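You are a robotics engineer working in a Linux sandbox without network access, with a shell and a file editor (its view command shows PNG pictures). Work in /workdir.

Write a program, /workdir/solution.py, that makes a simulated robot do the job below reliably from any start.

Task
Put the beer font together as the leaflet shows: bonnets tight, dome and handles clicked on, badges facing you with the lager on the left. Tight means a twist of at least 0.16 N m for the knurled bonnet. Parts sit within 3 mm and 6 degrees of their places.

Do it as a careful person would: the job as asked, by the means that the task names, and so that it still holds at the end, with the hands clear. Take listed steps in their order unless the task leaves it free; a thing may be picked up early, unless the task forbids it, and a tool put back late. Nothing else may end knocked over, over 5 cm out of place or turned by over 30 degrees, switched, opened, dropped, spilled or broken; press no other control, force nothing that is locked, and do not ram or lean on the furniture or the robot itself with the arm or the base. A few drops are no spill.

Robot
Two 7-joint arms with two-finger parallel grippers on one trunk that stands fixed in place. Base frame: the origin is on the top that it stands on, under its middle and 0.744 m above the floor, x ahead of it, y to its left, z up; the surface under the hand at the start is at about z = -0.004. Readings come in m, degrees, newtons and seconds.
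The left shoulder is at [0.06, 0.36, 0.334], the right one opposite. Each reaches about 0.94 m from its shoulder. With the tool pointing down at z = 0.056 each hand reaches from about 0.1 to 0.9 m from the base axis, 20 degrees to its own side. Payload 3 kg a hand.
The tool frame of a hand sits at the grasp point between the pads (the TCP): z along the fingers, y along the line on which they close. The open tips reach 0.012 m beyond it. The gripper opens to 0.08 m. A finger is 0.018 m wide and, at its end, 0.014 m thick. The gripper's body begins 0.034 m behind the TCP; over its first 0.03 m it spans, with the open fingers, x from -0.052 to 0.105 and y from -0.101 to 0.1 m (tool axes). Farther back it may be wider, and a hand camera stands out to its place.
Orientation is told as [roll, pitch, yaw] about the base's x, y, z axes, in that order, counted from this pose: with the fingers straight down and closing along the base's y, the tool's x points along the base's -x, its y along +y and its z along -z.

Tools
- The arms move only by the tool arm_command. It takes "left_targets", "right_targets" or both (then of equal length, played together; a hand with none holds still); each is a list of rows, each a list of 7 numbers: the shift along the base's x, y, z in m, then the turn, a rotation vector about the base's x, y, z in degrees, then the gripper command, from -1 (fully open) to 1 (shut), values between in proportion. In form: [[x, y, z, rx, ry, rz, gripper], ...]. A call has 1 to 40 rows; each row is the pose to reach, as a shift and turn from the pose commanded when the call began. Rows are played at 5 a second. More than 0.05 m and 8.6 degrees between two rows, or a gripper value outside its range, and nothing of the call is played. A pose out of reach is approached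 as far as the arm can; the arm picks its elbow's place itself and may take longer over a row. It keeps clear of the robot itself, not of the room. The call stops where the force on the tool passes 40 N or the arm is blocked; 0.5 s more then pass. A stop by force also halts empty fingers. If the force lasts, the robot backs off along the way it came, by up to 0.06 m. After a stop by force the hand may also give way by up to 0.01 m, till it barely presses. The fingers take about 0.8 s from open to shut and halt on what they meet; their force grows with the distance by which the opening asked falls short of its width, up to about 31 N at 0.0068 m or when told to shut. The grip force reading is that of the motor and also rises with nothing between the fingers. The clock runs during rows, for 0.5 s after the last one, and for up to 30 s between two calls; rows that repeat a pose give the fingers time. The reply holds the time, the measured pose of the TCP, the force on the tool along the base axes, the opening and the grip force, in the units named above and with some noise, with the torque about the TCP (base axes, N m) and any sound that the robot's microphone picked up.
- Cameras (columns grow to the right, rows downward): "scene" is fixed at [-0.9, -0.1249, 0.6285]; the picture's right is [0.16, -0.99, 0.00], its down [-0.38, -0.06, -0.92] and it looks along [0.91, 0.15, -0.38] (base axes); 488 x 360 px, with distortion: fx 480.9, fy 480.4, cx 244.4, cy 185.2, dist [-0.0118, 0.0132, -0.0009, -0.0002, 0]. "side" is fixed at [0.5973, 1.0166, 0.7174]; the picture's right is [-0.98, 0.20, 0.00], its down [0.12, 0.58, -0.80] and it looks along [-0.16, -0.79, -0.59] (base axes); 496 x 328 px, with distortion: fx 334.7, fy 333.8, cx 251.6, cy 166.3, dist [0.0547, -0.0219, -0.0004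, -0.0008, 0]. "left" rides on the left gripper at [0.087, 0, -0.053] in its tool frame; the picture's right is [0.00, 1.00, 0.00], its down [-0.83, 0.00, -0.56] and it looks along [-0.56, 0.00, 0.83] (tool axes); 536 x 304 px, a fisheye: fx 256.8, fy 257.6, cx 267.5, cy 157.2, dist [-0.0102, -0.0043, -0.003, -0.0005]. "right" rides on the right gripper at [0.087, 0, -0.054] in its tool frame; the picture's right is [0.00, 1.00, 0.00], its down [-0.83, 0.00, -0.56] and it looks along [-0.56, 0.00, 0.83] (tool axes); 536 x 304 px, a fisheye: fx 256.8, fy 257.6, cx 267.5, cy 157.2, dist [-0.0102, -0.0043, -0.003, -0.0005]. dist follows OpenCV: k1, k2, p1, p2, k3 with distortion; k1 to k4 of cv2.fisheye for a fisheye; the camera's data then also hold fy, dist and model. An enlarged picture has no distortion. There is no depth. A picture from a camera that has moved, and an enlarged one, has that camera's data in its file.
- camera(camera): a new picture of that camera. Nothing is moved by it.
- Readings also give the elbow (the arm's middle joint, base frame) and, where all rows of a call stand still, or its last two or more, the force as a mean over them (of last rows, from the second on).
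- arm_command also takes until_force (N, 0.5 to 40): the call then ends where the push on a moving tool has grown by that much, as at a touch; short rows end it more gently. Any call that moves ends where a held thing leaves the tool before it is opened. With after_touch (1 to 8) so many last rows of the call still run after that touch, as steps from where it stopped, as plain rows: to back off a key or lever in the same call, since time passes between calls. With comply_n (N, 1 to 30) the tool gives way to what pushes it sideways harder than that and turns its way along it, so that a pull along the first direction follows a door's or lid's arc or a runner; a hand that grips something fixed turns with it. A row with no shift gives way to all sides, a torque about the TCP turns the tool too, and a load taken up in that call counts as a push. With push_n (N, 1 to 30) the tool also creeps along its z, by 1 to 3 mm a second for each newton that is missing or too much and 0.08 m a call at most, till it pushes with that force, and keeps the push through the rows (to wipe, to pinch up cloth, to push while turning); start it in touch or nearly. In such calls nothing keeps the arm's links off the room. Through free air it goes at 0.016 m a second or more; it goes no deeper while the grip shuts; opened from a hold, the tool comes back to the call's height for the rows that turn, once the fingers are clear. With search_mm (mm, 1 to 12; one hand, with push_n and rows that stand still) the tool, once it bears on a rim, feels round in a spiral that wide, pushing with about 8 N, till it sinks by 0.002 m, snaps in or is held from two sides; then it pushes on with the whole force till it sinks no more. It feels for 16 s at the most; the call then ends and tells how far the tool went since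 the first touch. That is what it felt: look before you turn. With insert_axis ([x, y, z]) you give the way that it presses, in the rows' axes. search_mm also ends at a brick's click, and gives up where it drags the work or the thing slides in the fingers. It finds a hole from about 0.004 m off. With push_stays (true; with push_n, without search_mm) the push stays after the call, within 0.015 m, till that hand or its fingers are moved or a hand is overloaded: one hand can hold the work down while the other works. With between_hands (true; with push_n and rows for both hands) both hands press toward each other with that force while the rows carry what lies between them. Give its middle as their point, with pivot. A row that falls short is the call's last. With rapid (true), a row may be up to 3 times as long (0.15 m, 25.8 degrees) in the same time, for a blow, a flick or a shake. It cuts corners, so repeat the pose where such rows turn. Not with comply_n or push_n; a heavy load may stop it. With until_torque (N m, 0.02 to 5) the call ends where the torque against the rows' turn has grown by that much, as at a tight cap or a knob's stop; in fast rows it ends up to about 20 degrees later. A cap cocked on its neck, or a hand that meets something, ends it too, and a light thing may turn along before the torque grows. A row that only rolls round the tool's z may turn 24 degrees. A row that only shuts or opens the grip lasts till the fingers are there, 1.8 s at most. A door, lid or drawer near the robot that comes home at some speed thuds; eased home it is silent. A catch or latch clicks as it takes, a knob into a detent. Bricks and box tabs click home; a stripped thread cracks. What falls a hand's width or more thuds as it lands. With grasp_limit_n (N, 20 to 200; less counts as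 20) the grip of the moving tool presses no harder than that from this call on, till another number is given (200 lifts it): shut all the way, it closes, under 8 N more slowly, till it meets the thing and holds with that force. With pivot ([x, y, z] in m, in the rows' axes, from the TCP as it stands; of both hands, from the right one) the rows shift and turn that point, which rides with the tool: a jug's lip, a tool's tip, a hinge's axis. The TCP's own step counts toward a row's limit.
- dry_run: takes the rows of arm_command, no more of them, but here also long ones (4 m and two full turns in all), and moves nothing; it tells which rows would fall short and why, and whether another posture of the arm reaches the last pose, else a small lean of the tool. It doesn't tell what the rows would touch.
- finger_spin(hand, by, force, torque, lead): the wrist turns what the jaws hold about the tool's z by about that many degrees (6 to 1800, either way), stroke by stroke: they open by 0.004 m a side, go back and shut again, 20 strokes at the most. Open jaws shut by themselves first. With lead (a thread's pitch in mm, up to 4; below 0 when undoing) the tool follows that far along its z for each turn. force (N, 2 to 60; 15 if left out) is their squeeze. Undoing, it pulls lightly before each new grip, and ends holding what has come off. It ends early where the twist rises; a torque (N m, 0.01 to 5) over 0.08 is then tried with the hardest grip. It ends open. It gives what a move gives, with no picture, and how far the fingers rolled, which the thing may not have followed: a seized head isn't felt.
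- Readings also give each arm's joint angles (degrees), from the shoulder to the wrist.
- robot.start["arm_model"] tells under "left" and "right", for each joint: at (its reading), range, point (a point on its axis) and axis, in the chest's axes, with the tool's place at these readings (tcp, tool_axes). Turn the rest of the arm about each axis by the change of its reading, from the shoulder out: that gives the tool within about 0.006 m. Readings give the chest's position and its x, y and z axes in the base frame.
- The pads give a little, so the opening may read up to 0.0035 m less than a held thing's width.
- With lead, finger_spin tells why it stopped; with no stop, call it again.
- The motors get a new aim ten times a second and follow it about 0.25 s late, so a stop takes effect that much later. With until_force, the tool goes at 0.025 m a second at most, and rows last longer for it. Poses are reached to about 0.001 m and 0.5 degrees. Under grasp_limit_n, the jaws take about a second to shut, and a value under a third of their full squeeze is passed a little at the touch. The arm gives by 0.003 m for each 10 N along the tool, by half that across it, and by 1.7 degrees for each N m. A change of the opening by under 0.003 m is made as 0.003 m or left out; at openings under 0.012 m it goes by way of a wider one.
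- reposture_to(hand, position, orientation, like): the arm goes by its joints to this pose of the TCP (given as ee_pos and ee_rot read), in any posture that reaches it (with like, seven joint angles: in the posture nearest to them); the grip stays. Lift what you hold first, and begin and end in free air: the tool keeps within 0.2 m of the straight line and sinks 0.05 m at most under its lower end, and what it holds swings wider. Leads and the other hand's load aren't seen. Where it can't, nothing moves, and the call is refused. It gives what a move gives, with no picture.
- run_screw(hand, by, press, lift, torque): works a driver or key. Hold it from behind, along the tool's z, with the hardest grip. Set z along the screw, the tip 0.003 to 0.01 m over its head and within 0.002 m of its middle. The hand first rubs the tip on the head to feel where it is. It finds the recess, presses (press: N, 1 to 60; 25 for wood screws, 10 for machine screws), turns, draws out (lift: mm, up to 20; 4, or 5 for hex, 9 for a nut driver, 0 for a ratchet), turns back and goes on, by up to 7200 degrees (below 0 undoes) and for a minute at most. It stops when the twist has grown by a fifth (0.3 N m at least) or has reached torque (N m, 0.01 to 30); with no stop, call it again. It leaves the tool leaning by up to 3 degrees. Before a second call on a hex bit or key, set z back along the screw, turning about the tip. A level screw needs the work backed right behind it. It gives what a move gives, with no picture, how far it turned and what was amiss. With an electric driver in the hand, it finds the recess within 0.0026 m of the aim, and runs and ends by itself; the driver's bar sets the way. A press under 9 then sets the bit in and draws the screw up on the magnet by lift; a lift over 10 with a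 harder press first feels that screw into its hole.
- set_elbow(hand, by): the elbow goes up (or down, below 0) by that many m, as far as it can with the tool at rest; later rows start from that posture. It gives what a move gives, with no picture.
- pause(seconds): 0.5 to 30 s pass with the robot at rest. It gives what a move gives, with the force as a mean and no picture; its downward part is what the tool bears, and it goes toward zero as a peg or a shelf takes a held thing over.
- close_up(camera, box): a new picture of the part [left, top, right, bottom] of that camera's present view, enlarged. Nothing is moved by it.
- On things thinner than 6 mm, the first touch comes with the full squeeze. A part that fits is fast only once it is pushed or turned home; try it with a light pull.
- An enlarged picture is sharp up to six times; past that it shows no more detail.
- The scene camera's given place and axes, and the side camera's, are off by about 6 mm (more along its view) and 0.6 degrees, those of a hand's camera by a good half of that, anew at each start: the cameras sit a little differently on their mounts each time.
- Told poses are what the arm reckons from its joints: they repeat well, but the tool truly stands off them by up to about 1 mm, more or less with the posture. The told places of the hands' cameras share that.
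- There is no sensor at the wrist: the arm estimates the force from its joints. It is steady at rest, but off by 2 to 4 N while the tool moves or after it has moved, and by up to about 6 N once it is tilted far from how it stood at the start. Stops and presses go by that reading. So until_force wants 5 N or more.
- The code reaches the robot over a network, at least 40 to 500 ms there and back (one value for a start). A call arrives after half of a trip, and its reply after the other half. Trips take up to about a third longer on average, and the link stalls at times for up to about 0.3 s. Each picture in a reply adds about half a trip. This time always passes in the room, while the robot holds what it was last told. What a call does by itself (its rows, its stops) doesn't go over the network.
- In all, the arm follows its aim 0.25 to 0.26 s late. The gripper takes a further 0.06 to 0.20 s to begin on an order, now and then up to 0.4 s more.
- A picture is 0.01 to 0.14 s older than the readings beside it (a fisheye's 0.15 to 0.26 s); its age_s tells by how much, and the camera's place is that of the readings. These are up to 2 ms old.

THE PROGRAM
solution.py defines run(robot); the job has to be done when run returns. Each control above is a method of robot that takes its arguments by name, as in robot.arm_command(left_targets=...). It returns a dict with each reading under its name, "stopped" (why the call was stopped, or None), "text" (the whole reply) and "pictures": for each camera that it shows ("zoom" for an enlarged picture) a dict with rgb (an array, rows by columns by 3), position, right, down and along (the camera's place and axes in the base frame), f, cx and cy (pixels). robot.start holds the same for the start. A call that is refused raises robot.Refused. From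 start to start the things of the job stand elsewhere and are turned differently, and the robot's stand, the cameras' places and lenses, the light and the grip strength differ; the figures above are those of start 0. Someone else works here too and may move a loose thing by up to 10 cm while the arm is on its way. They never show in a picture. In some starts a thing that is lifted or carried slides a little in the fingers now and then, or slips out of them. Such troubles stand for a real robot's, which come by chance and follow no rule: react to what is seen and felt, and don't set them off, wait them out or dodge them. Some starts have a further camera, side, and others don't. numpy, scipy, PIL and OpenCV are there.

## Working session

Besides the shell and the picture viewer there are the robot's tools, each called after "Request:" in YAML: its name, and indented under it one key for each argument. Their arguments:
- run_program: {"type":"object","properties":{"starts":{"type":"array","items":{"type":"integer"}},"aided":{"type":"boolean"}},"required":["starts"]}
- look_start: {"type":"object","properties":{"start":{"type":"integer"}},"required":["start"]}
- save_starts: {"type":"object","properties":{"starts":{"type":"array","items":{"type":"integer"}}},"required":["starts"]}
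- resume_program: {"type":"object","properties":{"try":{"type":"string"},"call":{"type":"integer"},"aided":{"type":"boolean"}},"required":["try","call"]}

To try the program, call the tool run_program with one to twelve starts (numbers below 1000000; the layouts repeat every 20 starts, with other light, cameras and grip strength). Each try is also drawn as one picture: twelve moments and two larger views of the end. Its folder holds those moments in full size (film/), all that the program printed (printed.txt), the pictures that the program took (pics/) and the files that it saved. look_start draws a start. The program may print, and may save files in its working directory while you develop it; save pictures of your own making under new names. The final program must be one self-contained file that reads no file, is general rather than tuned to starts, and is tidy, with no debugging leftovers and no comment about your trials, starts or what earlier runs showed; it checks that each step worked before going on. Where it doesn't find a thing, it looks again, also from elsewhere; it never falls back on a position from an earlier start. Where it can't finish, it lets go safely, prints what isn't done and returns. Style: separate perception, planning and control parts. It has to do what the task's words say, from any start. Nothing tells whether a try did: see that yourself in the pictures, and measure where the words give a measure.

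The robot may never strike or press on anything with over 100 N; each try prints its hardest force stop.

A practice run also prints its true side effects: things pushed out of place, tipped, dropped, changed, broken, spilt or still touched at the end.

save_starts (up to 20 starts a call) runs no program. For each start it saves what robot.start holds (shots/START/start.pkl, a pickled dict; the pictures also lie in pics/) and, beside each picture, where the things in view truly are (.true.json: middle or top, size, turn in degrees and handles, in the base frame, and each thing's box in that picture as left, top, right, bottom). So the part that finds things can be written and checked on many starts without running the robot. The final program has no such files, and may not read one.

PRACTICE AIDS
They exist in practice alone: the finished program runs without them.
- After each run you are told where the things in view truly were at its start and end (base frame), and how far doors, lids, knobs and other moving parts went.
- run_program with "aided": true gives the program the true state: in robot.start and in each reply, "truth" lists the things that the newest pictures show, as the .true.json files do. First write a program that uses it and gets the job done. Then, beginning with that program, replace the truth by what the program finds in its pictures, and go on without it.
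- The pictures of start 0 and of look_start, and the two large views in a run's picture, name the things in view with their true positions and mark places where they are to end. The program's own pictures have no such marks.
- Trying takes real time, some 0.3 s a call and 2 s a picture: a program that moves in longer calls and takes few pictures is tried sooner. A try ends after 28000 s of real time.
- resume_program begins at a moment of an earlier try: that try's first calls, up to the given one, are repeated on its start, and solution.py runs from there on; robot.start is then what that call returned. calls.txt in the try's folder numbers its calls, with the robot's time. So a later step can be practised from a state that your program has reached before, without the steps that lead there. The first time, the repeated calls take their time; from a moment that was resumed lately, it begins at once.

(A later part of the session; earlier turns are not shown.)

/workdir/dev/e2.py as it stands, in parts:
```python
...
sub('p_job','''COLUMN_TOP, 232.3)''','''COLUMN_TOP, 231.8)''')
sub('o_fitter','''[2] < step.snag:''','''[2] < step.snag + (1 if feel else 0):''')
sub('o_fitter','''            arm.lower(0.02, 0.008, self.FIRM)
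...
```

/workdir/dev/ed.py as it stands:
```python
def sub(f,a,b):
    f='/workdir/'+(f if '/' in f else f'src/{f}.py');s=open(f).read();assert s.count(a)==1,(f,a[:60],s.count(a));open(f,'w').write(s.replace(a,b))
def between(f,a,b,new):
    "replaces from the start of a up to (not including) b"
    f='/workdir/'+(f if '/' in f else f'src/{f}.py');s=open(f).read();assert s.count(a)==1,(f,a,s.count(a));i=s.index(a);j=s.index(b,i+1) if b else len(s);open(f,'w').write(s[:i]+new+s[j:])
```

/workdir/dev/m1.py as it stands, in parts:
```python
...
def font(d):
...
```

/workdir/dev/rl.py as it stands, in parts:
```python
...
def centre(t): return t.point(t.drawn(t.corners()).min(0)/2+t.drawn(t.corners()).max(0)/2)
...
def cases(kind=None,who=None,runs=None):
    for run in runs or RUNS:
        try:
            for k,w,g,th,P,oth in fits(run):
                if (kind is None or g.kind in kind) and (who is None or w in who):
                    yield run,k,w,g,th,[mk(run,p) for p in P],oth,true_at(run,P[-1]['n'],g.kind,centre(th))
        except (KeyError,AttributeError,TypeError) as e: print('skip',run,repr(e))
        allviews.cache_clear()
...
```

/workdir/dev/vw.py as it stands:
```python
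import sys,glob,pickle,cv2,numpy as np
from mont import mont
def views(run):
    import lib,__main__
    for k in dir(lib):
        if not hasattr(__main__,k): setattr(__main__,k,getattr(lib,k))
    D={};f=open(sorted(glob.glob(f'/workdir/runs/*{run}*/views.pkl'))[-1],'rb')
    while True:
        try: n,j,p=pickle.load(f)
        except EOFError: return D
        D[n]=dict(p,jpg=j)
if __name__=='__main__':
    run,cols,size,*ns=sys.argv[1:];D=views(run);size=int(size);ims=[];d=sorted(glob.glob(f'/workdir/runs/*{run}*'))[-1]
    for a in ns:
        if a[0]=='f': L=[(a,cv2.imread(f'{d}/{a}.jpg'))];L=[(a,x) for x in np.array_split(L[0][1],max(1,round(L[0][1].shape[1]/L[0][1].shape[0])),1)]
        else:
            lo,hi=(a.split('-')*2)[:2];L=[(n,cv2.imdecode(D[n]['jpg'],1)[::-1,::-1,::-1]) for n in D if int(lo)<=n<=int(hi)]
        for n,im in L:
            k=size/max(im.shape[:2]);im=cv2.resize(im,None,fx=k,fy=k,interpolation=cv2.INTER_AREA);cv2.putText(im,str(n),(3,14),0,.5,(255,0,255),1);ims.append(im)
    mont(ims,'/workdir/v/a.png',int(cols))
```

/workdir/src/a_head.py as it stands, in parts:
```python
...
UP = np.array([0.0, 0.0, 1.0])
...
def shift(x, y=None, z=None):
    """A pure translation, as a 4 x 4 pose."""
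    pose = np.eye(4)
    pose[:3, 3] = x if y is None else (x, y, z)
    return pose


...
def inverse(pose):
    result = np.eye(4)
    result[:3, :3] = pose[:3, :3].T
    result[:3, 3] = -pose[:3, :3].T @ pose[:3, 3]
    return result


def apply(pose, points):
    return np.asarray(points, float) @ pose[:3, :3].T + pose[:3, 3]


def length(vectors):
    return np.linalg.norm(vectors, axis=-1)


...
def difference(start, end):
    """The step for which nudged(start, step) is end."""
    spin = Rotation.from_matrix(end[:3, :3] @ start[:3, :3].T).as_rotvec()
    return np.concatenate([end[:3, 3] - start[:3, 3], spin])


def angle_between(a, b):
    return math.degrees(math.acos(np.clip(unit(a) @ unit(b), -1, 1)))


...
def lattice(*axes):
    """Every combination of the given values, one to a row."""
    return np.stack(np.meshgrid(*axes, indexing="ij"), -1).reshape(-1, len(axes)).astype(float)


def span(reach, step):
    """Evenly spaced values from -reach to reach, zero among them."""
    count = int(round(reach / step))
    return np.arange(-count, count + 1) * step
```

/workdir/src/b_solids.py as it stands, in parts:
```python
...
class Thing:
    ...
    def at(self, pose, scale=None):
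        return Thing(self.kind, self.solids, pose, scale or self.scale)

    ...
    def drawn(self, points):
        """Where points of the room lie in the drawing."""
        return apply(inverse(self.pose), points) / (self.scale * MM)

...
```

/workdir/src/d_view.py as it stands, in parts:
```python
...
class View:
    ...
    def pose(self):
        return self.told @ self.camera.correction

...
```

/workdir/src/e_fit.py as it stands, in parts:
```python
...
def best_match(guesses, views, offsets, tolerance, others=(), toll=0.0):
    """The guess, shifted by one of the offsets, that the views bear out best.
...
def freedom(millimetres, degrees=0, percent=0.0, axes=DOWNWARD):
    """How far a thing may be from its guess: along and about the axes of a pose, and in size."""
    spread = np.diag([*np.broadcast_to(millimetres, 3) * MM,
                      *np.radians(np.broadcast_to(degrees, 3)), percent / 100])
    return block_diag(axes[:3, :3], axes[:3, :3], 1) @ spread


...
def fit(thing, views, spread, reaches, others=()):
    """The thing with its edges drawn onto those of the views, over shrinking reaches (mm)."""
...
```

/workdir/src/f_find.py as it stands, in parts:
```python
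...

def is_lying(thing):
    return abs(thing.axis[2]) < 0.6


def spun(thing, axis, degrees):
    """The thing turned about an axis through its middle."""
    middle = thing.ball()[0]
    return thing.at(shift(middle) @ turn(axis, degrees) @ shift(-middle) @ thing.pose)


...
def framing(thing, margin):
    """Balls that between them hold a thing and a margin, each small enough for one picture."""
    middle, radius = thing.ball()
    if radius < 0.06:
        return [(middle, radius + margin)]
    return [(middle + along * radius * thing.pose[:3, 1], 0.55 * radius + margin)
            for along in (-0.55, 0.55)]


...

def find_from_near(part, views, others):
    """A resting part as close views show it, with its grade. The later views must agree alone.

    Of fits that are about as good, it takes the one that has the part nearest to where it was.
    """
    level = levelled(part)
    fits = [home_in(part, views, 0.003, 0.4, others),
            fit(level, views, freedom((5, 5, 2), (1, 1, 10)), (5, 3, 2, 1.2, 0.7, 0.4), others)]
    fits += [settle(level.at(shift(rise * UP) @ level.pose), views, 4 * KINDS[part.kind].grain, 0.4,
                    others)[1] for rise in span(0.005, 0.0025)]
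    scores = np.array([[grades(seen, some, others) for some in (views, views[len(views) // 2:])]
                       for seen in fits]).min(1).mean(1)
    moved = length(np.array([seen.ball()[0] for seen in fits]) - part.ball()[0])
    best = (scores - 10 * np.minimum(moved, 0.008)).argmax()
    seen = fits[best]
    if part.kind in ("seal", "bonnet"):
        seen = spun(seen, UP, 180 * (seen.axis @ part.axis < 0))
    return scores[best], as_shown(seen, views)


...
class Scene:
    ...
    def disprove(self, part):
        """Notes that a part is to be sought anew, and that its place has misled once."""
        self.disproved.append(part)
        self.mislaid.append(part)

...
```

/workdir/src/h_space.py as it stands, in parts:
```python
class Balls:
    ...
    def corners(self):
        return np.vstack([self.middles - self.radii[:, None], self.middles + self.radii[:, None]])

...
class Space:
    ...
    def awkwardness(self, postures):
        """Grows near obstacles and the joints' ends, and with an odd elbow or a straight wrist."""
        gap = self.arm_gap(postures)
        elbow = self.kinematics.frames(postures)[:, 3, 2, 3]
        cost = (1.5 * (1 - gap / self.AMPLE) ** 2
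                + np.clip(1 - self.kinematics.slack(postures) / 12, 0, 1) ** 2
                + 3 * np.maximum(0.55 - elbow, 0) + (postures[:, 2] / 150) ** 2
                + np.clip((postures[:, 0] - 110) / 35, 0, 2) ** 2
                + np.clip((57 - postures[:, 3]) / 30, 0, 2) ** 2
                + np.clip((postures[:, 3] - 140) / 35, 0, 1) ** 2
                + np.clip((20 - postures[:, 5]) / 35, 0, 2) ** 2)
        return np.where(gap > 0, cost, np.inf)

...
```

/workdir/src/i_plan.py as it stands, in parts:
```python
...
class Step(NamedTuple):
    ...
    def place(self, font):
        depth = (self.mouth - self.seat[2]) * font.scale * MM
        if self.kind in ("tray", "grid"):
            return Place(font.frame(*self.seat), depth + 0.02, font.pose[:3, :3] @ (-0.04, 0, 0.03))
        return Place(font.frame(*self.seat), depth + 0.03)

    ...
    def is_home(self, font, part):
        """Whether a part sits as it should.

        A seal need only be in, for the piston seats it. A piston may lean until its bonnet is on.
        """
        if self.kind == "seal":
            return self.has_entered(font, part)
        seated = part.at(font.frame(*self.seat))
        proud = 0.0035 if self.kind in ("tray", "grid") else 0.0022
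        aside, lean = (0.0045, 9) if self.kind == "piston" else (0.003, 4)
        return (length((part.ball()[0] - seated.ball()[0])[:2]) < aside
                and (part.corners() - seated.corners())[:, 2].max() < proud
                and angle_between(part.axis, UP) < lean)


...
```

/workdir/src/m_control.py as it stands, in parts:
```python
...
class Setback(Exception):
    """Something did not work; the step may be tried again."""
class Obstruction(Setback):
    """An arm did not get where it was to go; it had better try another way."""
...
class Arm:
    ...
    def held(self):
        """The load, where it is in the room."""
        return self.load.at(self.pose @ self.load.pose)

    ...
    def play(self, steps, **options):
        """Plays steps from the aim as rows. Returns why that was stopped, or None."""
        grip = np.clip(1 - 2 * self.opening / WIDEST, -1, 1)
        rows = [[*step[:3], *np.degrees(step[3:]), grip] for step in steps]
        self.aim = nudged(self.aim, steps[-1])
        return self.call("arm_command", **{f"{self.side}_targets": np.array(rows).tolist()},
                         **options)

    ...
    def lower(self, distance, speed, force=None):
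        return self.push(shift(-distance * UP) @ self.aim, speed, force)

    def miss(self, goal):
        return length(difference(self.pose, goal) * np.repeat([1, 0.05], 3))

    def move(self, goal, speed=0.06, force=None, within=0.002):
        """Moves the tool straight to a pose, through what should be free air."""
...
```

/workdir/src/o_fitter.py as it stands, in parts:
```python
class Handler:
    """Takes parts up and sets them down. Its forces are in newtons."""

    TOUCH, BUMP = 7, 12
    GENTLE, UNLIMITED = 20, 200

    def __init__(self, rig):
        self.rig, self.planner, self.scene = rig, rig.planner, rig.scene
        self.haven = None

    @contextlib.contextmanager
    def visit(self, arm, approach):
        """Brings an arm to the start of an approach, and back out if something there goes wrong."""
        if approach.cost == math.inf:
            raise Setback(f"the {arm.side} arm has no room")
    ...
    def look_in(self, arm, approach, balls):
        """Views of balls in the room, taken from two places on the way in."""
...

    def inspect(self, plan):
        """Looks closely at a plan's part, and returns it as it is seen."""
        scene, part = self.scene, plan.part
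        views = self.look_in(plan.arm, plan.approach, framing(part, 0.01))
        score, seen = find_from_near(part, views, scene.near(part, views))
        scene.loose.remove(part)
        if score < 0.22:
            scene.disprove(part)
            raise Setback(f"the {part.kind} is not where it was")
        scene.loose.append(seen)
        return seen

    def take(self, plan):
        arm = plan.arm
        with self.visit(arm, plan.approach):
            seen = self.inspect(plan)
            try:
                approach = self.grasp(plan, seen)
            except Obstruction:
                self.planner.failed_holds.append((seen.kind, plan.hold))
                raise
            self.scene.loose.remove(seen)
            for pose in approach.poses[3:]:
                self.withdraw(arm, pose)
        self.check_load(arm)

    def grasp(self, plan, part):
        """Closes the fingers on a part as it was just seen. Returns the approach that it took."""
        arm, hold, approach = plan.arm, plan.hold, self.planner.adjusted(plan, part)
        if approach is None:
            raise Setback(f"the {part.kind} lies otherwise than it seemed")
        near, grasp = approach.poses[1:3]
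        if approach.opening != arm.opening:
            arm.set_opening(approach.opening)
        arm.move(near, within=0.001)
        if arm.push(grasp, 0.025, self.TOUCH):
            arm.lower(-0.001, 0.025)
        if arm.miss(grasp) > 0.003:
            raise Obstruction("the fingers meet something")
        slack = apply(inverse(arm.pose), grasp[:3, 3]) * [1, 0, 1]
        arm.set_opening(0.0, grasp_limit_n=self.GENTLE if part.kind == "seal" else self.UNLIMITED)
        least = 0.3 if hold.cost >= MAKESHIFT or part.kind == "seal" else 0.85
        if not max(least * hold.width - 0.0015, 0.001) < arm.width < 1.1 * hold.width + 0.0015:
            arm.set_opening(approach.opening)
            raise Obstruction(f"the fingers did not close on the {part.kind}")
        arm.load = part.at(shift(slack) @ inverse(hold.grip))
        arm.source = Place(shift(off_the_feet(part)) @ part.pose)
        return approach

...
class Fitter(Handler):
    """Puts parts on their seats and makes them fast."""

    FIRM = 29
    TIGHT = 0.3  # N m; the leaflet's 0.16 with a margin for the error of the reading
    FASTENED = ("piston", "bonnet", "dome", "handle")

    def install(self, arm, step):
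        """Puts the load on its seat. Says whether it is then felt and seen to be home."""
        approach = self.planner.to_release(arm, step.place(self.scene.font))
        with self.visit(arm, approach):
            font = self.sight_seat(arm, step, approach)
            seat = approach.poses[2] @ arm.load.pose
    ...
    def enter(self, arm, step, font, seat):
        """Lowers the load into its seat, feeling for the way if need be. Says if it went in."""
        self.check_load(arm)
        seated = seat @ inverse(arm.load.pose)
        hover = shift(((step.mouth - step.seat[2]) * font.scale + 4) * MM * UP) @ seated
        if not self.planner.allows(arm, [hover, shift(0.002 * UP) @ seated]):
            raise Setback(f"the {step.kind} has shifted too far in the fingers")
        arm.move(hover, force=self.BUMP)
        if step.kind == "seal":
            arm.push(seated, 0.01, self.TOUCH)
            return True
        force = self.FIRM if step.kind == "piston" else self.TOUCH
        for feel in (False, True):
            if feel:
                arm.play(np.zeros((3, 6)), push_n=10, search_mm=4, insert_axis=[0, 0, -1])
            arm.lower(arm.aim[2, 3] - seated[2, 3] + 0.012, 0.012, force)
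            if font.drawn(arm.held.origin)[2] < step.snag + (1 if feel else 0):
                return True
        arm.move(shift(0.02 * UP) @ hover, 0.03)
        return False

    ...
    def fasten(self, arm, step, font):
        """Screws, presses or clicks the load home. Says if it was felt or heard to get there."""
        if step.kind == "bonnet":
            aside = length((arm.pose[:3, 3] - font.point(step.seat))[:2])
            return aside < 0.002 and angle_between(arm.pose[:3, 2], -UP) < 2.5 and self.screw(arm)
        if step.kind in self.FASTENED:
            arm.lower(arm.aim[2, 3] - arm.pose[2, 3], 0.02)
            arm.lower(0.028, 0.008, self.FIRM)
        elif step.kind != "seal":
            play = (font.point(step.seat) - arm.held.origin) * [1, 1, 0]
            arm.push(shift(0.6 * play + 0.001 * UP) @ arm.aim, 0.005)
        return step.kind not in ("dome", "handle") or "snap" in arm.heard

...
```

```bash
cd /workdir/dev; python - <<'E'
from ed import *
sub('h_space','''                + 3 * np.maximum(0.55 - elbow, 0) + (postures[:, 2] / 150) ** 2
''','''                + 3 * np.maximum(0.55 - elbow, 0) + (postures[:, 2] / 150) ** 2
                + np.clip((np.abs(postures[:, 2]) - 75) / 30, 0, 1) ** 2
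''')
between('o_fitter','''        force = self.FIRM if step.kind == "piston" else self.TOUCH''','''        arm.move(shift(0.02 * UP) @ hover, 0.03)''','''        forces = (self.BUMP, self.BUMP, self.STRONG) if step.kind == "piston" else (self.TOUCH,) * 2
        for index, force in enumerate(forces):
            if index == 1:
                arm.play(np.zeros((3, 6)), push_n=8 if is_large(arm.load) else 10, search_mm=4,
                         insert_axis=[0, 0, -1])
            arm.lower(arm.aim[2, 3] - seated[2, 3] + 0.012, 0.011, force)
            if font.drawn(arm.held.origin)[2] < step.snag + min(index, 1):
                return True
''')
sub('o_fitter','    FIRM = 29\n','    STRONG, FIRM = 20, 29\n')
sub('o_fitter','''        if step.kind in self.FASTENED:
            arm.lower(arm.aim[2, 3] - arm.pose[2, 3], 0.02)
            arm.lower(0.028, 0.008, self.FIRM)
''','''        if step.kind in self.FASTENED:
            arm.lower(arm.aim[2, 3] - arm.pose[2, 3], 0.02)
            if step.kind != "piston":
                arm.lower(0.028, 0.008, self.FIRM)
            elif font.drawn(arm.held.origin)[2] > step.seat[2]:
                arm.lower(0.02, 0.005, self.STRONG)
''')
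sub('f_find','''def is_lying(thing):''','''def is_large(thing):
    return thing.kind in ("tray", "grid")


def is_lying(thing):''')
sub('f_find','''    if radius < 0.06:
        return [(middle, radius + margin)]''','''    if not is_large(thing):
        return [(middle, radius + margin)]''')
sub('i_plan','''        if self.kind in ("tray", "grid"):
            return Place''','''        if is_large(self):
            return Place''')
sub('i_plan','proud = 0.0035 if self.kind in ("tray", "grid") else 0.0022','proud = 0.0035 if is_large(self) else 0.0022')
sub('f_find','''def find_from_near(part, views, others):''','''def propped(part, views, others):
    """The best fit for a flat part that may rest on something at one side."""
    guesses = []
    for roll, pitch in lattice(span(8, 2), span(15, 3)):
        guess = spun(spun(part, part.pose[:3, 0], roll), part.pose[:3, 1], pitch)
        rise = part.corners()[:, 2].min() - guess.corners()[:, 2].min()
        guesses.append(guess.at(shift(rise * UP) @ guess.pose))
    near = span(0.008, 0.002)
    guess = best_match(guesses, views, lattice(near, near, span(0.006, 0.002)), 0.002, others)
    return fit(guess, views, freedom(3, 3), (2.5, 1.5, 1, 0.6, 0.4), others)


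def find_from_near(part, views, others):''')
sub('f_find','''                    others)[1] for rise in span(0.005, 0.0025)]
''','''                    others)[1] for rise in span(0.005, 0.0025)]
    fits += [propped(level, views, others)] if is_large(part) else []
''')
sub('f_find','''    best = (scores - 10 * np.minimum(moved, 0.008)).argmax()
''','''    best = (scores - 10 * np.minimum(moved, 0.005 if is_large(part) else 0.008)).argmax()
''')
between('o_fitter','    def inspect(self, plan):','            self.scene.loose.remove(seen)\n','''    def inspect(self, plan):
        """Looks closely at a plan's part. Returns how well it is seen, and the part as it is seen."""
        scene, part = self.scene, plan.part
        views = self.look_in(plan.arm, plan.approach, framing(part, 0.01))
        score, seen = find_from_near(part, views, scene.near(part, views))
        scene.loose.remove(part)
        if score < self.DOUBTFUL:
            scene.disprove(part)
            raise Setback(f"the {part.kind} is not where it was")
        scene.loose.append(seen)
        return score, seen

    def take(self, plan):
        arm = plan.arm
        with self.visit(arm, plan.approach):
            score, seen = self.inspect(plan)
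            try:
                approach = self.grasp(plan, seen)
            except Obstruction:
                self.planner.failed_holds.append((seen.kind, plan.hold))
                if score < self.CERTAIN:
                    self.scene.loose.remove(seen)
                    self.scene.mislaid.append(seen)
                raise
''')
sub('o_fitter','    GENTLE, UNLIMITED = 20, 200\n','    GENTLE, UNLIMITED = 20, 200\n    DOUBTFUL, CERTAIN = 0.22, 0.32\n')
sub('o_fitter','''        if arm.miss(grasp) > 0.003:
            raise Obstruction("the fingers meet something")
        slack = apply(inverse(arm.pose), grasp[:3, 3]) * [1, 0, 1]
''','''        if arm.miss(grasp) > (0.007 if is_large(part) else 0.003):
            raise Obstruction("the fingers meet something")
        slack = apply(inverse(arm.pose), grasp[:3, 3]) * [1, 0, 1] * (not is_large(part))
''')
E
cat > t57.py <<'E'
from rl import *
import sys,time
for run,k,w,g,th,V,oth,x in cases(('tray','grid'),('inspect',),sys.argv[1:] or None):
    def err(t): return f"{((x['centre']-centre(t))*1e3).round(1)} t{angle_between(t.axis,UP):.1f}"
    s,f=find_from_near(g,V,oth)
    if length(difference(f.pose,th.pose)*np.repeat([1,.05],3))>.001: print(run[4:],k,g.kind,'tilt',x.get('tilt',0),'|',err(th),'|',round(s,2),err(f),flush=True)
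E
python t57.py 038_start75 038_start74 038_start72 038_start71 037_start65 038_start70 038_start73 037_start68 > /tmp/a.txt & python t57.py 037_start60 037_start64 037_start66 037_start69 034_start22 034_start23 030_start19 030_start21; wait; cat /tmp/a.txt; ls ../runs/032_start7 | head -30 | tr '\n' ' '
```

```text
start66 1 tray tilt 0 | [0.2 0.4 1.8] t0.4 | 0.47 [-0.3  0.6  3.1] t0.3
start21 1 tray tilt 0 | [3.2 2.1 1. ] t1.2 | 0.48 [1.1 0.3 0.5] t1.0
start75 3 tray tilt 8 | [ 2.3 -0.8  7.4] t0.9 | 0.46 [1.1 0.1 1.7] t7.8
start75 5 tray tilt 8 | [0.5 1.7 4.9] t0.2 | 0.47 [1.9 1.  6.1] t2.3
start74 2 tray tilt 5 | [3.2 0.5 7.8] t1.3 | 0.36 [ 1.1  0.5 -0.3] t5.6
start74 3 tray tilt 5 | [2.7 0.5 7.8] t1.1 | 0.39 [1.2 0.6 0.2] t5.3
start74 4 tray tilt 5 | [-0.7 -1.   7.7] t2.5 | 0.39 [-1.1 -1.4  4.8] t6.8
start72 4 tray tilt 0 | [0.1 0.3 1.7] t0.5 | 0.44 [-0.4  0.4  2.5] t2.4
calls.txt film film.png pics printed.txt solution.py 
```

Request:
look_start:
  start: 7

```text
time: 0.0
left_ee_pos: [0.4819, 0.4482, 0.4002]
left_ee_rot: [0.0, 0.0, 0.0]
left_force: [0.0, 0.0, 0.0]
left_moment: [0.0, 0.0, 0.0]
left_width: 0.0799
left_gripper_force: 0.1
left_joint angles: [-10.6, -22.8, -1.1, 132.3, -0.4, 70.6, -11.5]
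left_elbow: [0.0139, 0.353, 0.657]
right_ee_pos: [0.5214, -0.046, 0.3548]
right_ee_rot: [0.0, 0.0, 0.0]
right_force: [0.0, 0.0, 0.0]
right_moment: [0.0, 0.0, 0.0]
right_width: 0.0799
right_gripper_force: 0.1
right_joint angles: [28.7, 0.8, 5.5, 114.1, -0.1, 65.1, 34.3]
right_elbow: [0.1319, -0.3109, 0.649]
chest position: [-0.0, -0.0, 0.334]
chest axes: [[1.0, 0.0, 0.0], [0.0, 1.0, 0.0], [0.0, 0.0, 1.0]]
pictures: runs/039_start7/pics/000_scene.png, runs/039_start7/pics/000_right.png, runs/039_start7/pics/000_left.png, runs/039_start7/pics/000_side.png
```

```bash
cd /workdir && ls runs | tail -20 && wc -l src/*.py && cat dev/build.sh && cat dev/dbg.py
```

```text
035_start28
035_start29
035_start31
036_start26
036_start33
036_start34
036_start35
037_start60
037_start64
037_start65
037_start66
037_start68
037_start69
038_start70
038_start71
038_start72
038_start73
038_start74
038_start75
039_start7
   100 src/a_head.py
   217 src/b_solids.py
   190 src/c_parts.py
   186 src/d_view.py
   162 src/e_fit.py
   411 src/f_find.py
   105 src/g_kin.py
   248 src/h_space.py
   530 src/i_plan.py
   254 src/m_control.py
   108 src/n_scout.py
   267 src/o_fitter.py
   122 src/p_job.py
  2900 total
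#!/bin/bash
cd /workdir; cat src/*.py "$@" > solution.py; python3 -m py_compile solution.py; rm -rf __pycache__

import pickle, time, os
np.set_printoptions(suppress=True,linewidth=200,precision=2)
class Spy:
    "logs every call; keeps the pictures' data"
    def __init__(s,robot):
        s.r=robot;s.start=robot.start;s.Refused=robot.Refused;s.n=0;s.f=open('log.txt','w');s.t0=time.time();s.truth=[];s.k=0;s.setbacks=0;s.dump=open('fits.pkl','wb');s.views=open('views.pkl','wb')
    def log(s,*a):
        print(*a,file=s.f,flush=True)
    def __getattr__(s,name):
        def call(**kw):
            side=kw.get('hand') or kw.get('camera') or ('left' if 'left_targets' in kw else 'right' if 'right_targets' in kw else s.__dict__.get('side','left'))
            s.side=side
            brief=' '.join(f'{k}={v}' if not k.endswith('targets') else f'{len(v)}x{np.round(np.array(v[-1][:3])*1e3,1).tolist()}' for k,v in kw.items() if k not in('hand','camera','position','orientation','like','box','seconds'))
            try: o=getattr(s.r,name)(**kw)
            except s.Refused as e:
                s.log('REFUSED',name,side,np.round(kw.get('like',[])),np.round(kw.get('position',[]),3),e);raise
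            s.n+=1
            if s.n>globals().get('MAX_CALLS',1100): raise SystemExit
            if 'time' in o:
                std=('stopped','text','time','pictures','truth','chest position','chest axes','head pan, tilt')
                extra={k:v for k,v in o.items() if k not in std and not k.startswith(('left_','right_')) and 'joints allow' not in k and not k.startswith(('stopped in','stops so far','the hardest')) and 'fingers rolled' not in k}
                s.log(f"  #{s.n} t{o['time']:.0f}/{time.time()-s.t0:.0f}",name[:5],side[0],brief,np.round(np.array(o[side+'_ee_pos'])*1e3,1).tolist(),'F',o[side+'_force'],'w',round(o[side+'_width']*1e3,1),o[side+'_gripper_force'],np.round(o[side+'_joint angles']).astype(int).tolist() if name=='reposture_to' else '','LIKE '+str(np.round(kw['like'])) if 'like' in kw and np.abs(np.array(kw['like'])-o[side+'_joint angles']).max()>8 else '','M',o[side+'_moment'],'R',o[side+'_ee_rot'],'STOP '+o['stopped'][11:].replace(' hand): the force on the tool changed by as much as was asked',' uf)').replace('; the commanded pose now lies on the row\'s line, as far along as the tool got','') if o['stopped'] else '','EXTRA '+str(extra) if extra else '')
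                if name=='finger_spin' or o['stopped'] or 'search_mm' in kw: print(s.n,o['text'],file=open('texts.txt','a'))
            if o.get('truth'): s.truth=o['truth'];print(s.n,o['truth'],file=open('truth.txt','a'))
            return o
        return call
def pack(v):
    return dict(n=v.n,f=v.focal,cx=v.centre[0],cy=v.centre[1],told=v.told,side=v.camera.arm.side,corr=v.camera.correction.copy(),cast=getattr(v.camera,'cast',None),hand=(v.tool,v.opening),more=v.hand)
def _tile(v,th,others,size=300):
    k=size/max(v.rgb.shape[:2]);im=cv2.resize((255*(v.rgb[...,::-1]/255.)**0.75).astype(np.uint8),None,fx=k,fy=k,interpolation=cv2.INTER_AREA)
    P,_=v.outline(th,v.pixel_size(th.ball()[0])*9,others)
    for u,w in (v.project(P)+.5)*k-.5: cv2.circle(im,(int(u*16),int(w*16)),8,(0,255,0),-1,cv2.LINE_AA,4)
    return im[::-1,::-1]
def _install(S):
    import sys
    G=globals();depth=[0]
    e0=Camera.enlarge
    def enlarge(self,box):
        v=e0(self,box);v.n=S.n;pickle.dump((S.n,cv2.imencode('.jpg',v.rgb,[cv2.IMWRITE_JPEG_QUALITY,95])[1],pack(v)),S.views);S.views.flush();return v
    Camera.enlarge=enlarge
    def wrapfit(name,oi):
        f0=G[name]
        def f(*a,**k):
            depth[0]+=1
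            try: r=f0(*a,**k)
            finally: depth[0]-=1
            g,V=a[:2]
            if depth[0]==0 and 0<len(V)<=4 and g.kind!='pads':
                th=r[1] if isinstance(r,tuple) else r;oth=a[oi] if len(a)>oi else k.get('others',());S.k+=1
                R=V[-1].tool[:3,:3];who=sys._getframe(1).f_code.co_name
                c=g.drawn(g.ball()[0]) if g.kind!='font' else g.drawn(V[-1].tool[:3,3])
                S.log(f'FIT{S.k} {who} {g.kind} tool-d',(th.point(c)-g.point(c))@R*1e3,np.degrees(difference(g.pose,th.pose)[3:]@R),f's{th.scale/g.scale:.3f} g{grade(g,V,.0004,oth):.2f}>{grade(th,V,.0004,oth):.2f}',f'm{r[0]:.2f}' if isinstance(r,tuple) else '')
                cv2.imwrite(f'f{S.k}.jpg',np.hstack([_tile(v,th,oth) for v in V]))
                pickle.dump((S.k,who,g,th,[pack(v) for v in V],list(oth)),S.dump);S.dump.flush()
            return r
        G[name]=f
    wrapfit('fit',4);wrapfit('settle',4)
    for n,i in (('find_in_hand',9),('find_seated',2),('find_from_near',2)):
        if n in G: wrapfit(n,i)
    s0=Scene.seek
    def seek(self,name,views,*a,**k):
        t=time.time();depth[0]+=1
        try: r=s0(self,name,views,*a,**k)
        finally: depth[0]-=1
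        S.log('SEEK',name,len(views),[(round(float(m),2),(th.ball()[0]*1e3).round().tolist(),round(float(th.axis[2]),2)) for m,th in r],f'{time.time()-t:.0f}s')
        pickle.dump(([pack(v) for v in views],self),open(f'seek{S.n}_{name[:4]}.pkl','wb'));return r
    Scene.seek=seek
    c0=Planner.choose
    def choose(self,parts,step,*a,**k):
        t=time.time();pickle.dump((self.scene,step),open(f'scene{S.n}.pkl','wb'));r=c0(self,parts,step,*a,**k)
        S.log(f'CHOOSE @{S.n}',step.title,r and (r[1].side,'tilt',round(angle_between(r[2].grip[:3,2],-UP)*np.sign(r[2].grip[2,0]+1e-9)),round(float(r[2].cost),2),round(float(r[3].cost),2),round(float(r[3].opening),3)),f'{time.time()-t:.0f}s');return r
    Planner.choose=choose
    def after(cls,name,fn):
        f0=getattr(cls,name)
        def f(self,*a,**k):
            r=f0(self,*a,**k);fn(r,self,*a);return r
        setattr(cls,name,f)
    def true(kind,near):
        c=[x for x in S.truth if kind in x['name']]
        return min(c,key=lambda x:length(x['centre']-near)) if c else None
    def cmp(th):
        m=th.point(th.drawn(th.corners()).min(0)/2+th.drawn(th.corners()).max(0)/2);x=true(th.kind,m)
        return '' if not x else f"true-belief {((x['centre']-m)*1e3).round(1)} tilt {x.get('tilt',0)}/{angle_between(th.axis,UP):.0f}"
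    after(Fitter,'enter',lambda r,self,arm,step,font,seat:S.log('ENTER',step.title,r,font.drawn(arm.held.origin)-step.seat,cmp(arm.held)))
    after(Fitter,'fasten',lambda r,self,arm,step,*a:S.log('FASTEN',step.title,r))
    after(Handler,'check_load',lambda r,self,arm:S.log('LOAD',cmp(arm.held)))
    after(Fitter,'seen_on_seat',lambda r,self,step,font,views:S.log('SEEN',step.title,r and (step.is_home(font,r),font.drawn(r.origin)-step.seat,cmp(r))))
    after(Planner,'to_regrasp',lambda r,self,part:S.log('MEND',part.kind,r.arm.side,r.hold.cost,r.approach.cost))
    after(Planner,'to_shift',lambda r,self,part,seat:S.log('SHIFT',part.kind,r[0],r[1] and (r[1].arm.side,r[1].hold.cost,r[1].stopover.pose[:3,3].round(3))))
    after(Scout,'read',lambda r,self,b:S.log('READ',r is b))
    if 'DROPS' in G:
        # DROPS: {step title: list of moments ('low' / 'high')}; opens the fingers behind the program's back
        def drop(self,arm):
            if G['DROPS'].get(S.step) and G['DROPS'][S.step][0]==sys._getframe(1).f_locals['when']:
                G['DROPS'][S.step].pop(0);S.log('DROP',arm.load.kind,(arm.pose[:3,3]*1e3).round())
                arm.set_opening(min(arm.width+.02,.08));arm.rest(1);arm.set_opening(0.);S.setbacks-=2
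        t0=Handler.take
        def take(self,plan):
            t0(self,plan);when='low';drop(self,plan.arm)
            if plan.arm.width<.001: self.check_load(plan.arm)
        Handler.take=take
        r0=Arm.reposture
        def reposture(self,q):
            r=r0(self,q);when='high'
            if self.load and r:
                drop(None,self)
                if self.width<.001: raise Setback('left the tool')
            return r
        Arm.reposture=reposture
    i0=Setback.__init__
    def init(self,*a):
        i0(self,*a)
        if not isinstance(self,Refusal): S.log('SETBACK',*a);S.setbacks+=1
        if S.setbacks>G.get('MAX_SETBACKS',9): raise SystemExit
    Setback.__init__=init
    for c in list(G.values()):
        if isinstance(c,type) and c.__module__==Job.__module__ and c.__name__!='Job':
            c.__module__='__main__';setattr(sys.modules['__main__'],c.__name__,c)
    d0=Job.do
    def do(self,step):
        pickle.dump((self.rig.scene,[(a.camera.correction,a.camera.cast,a.parked,a.opening,a.load) for a in self.rig.arms],step.title,S.start0),open(f'state{S.n}.pkl','wb'))
        S.log(f'STEP @{S.n}',step.title);S.step=step.title
        if step.title in G.get('SKIP',()): return False
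        if step.title==G.get('STOP_AT'): raise SystemExit
        return d0(self,step)
    Job.do=do
    if 'RESUME' in G:
        scene,arms,title,S.start=pickle.loads(G['RESUME'])
        def prepare(self):
            self.rig.planner.scene=scene;self.fitter=Fitter(self.rig)
            scene.font.solids=font_shape();scene.stand.solids=stand_shape()
            for t in scene.loose+list(scene.fitted.values()): t.solids=KINDS[t.kind].solids
            for a,x in zip(self.rig.arms,arms): a.camera.correction,a.camera.cast,a.parked,a.opening,a.load=x
            self.steps[:]=self.steps[[s.title for s in self.steps].index(title):];self.rig.arms[0].rest()
        Job.prepare=prepare
    S.start0={k:v for k,v in S.start.items() if k!='truth'}
    S.start0['pictures']={k:dict(p,rgb=np.zeros((*p['rgb'].shape[:2],0),np.uint8)) for k,p in S.start['pictures'].items()}
_run=run
def run(robot):
    S=Spy(robot);_install(S)
    try: _run(S)
    except SystemExit: pass
```

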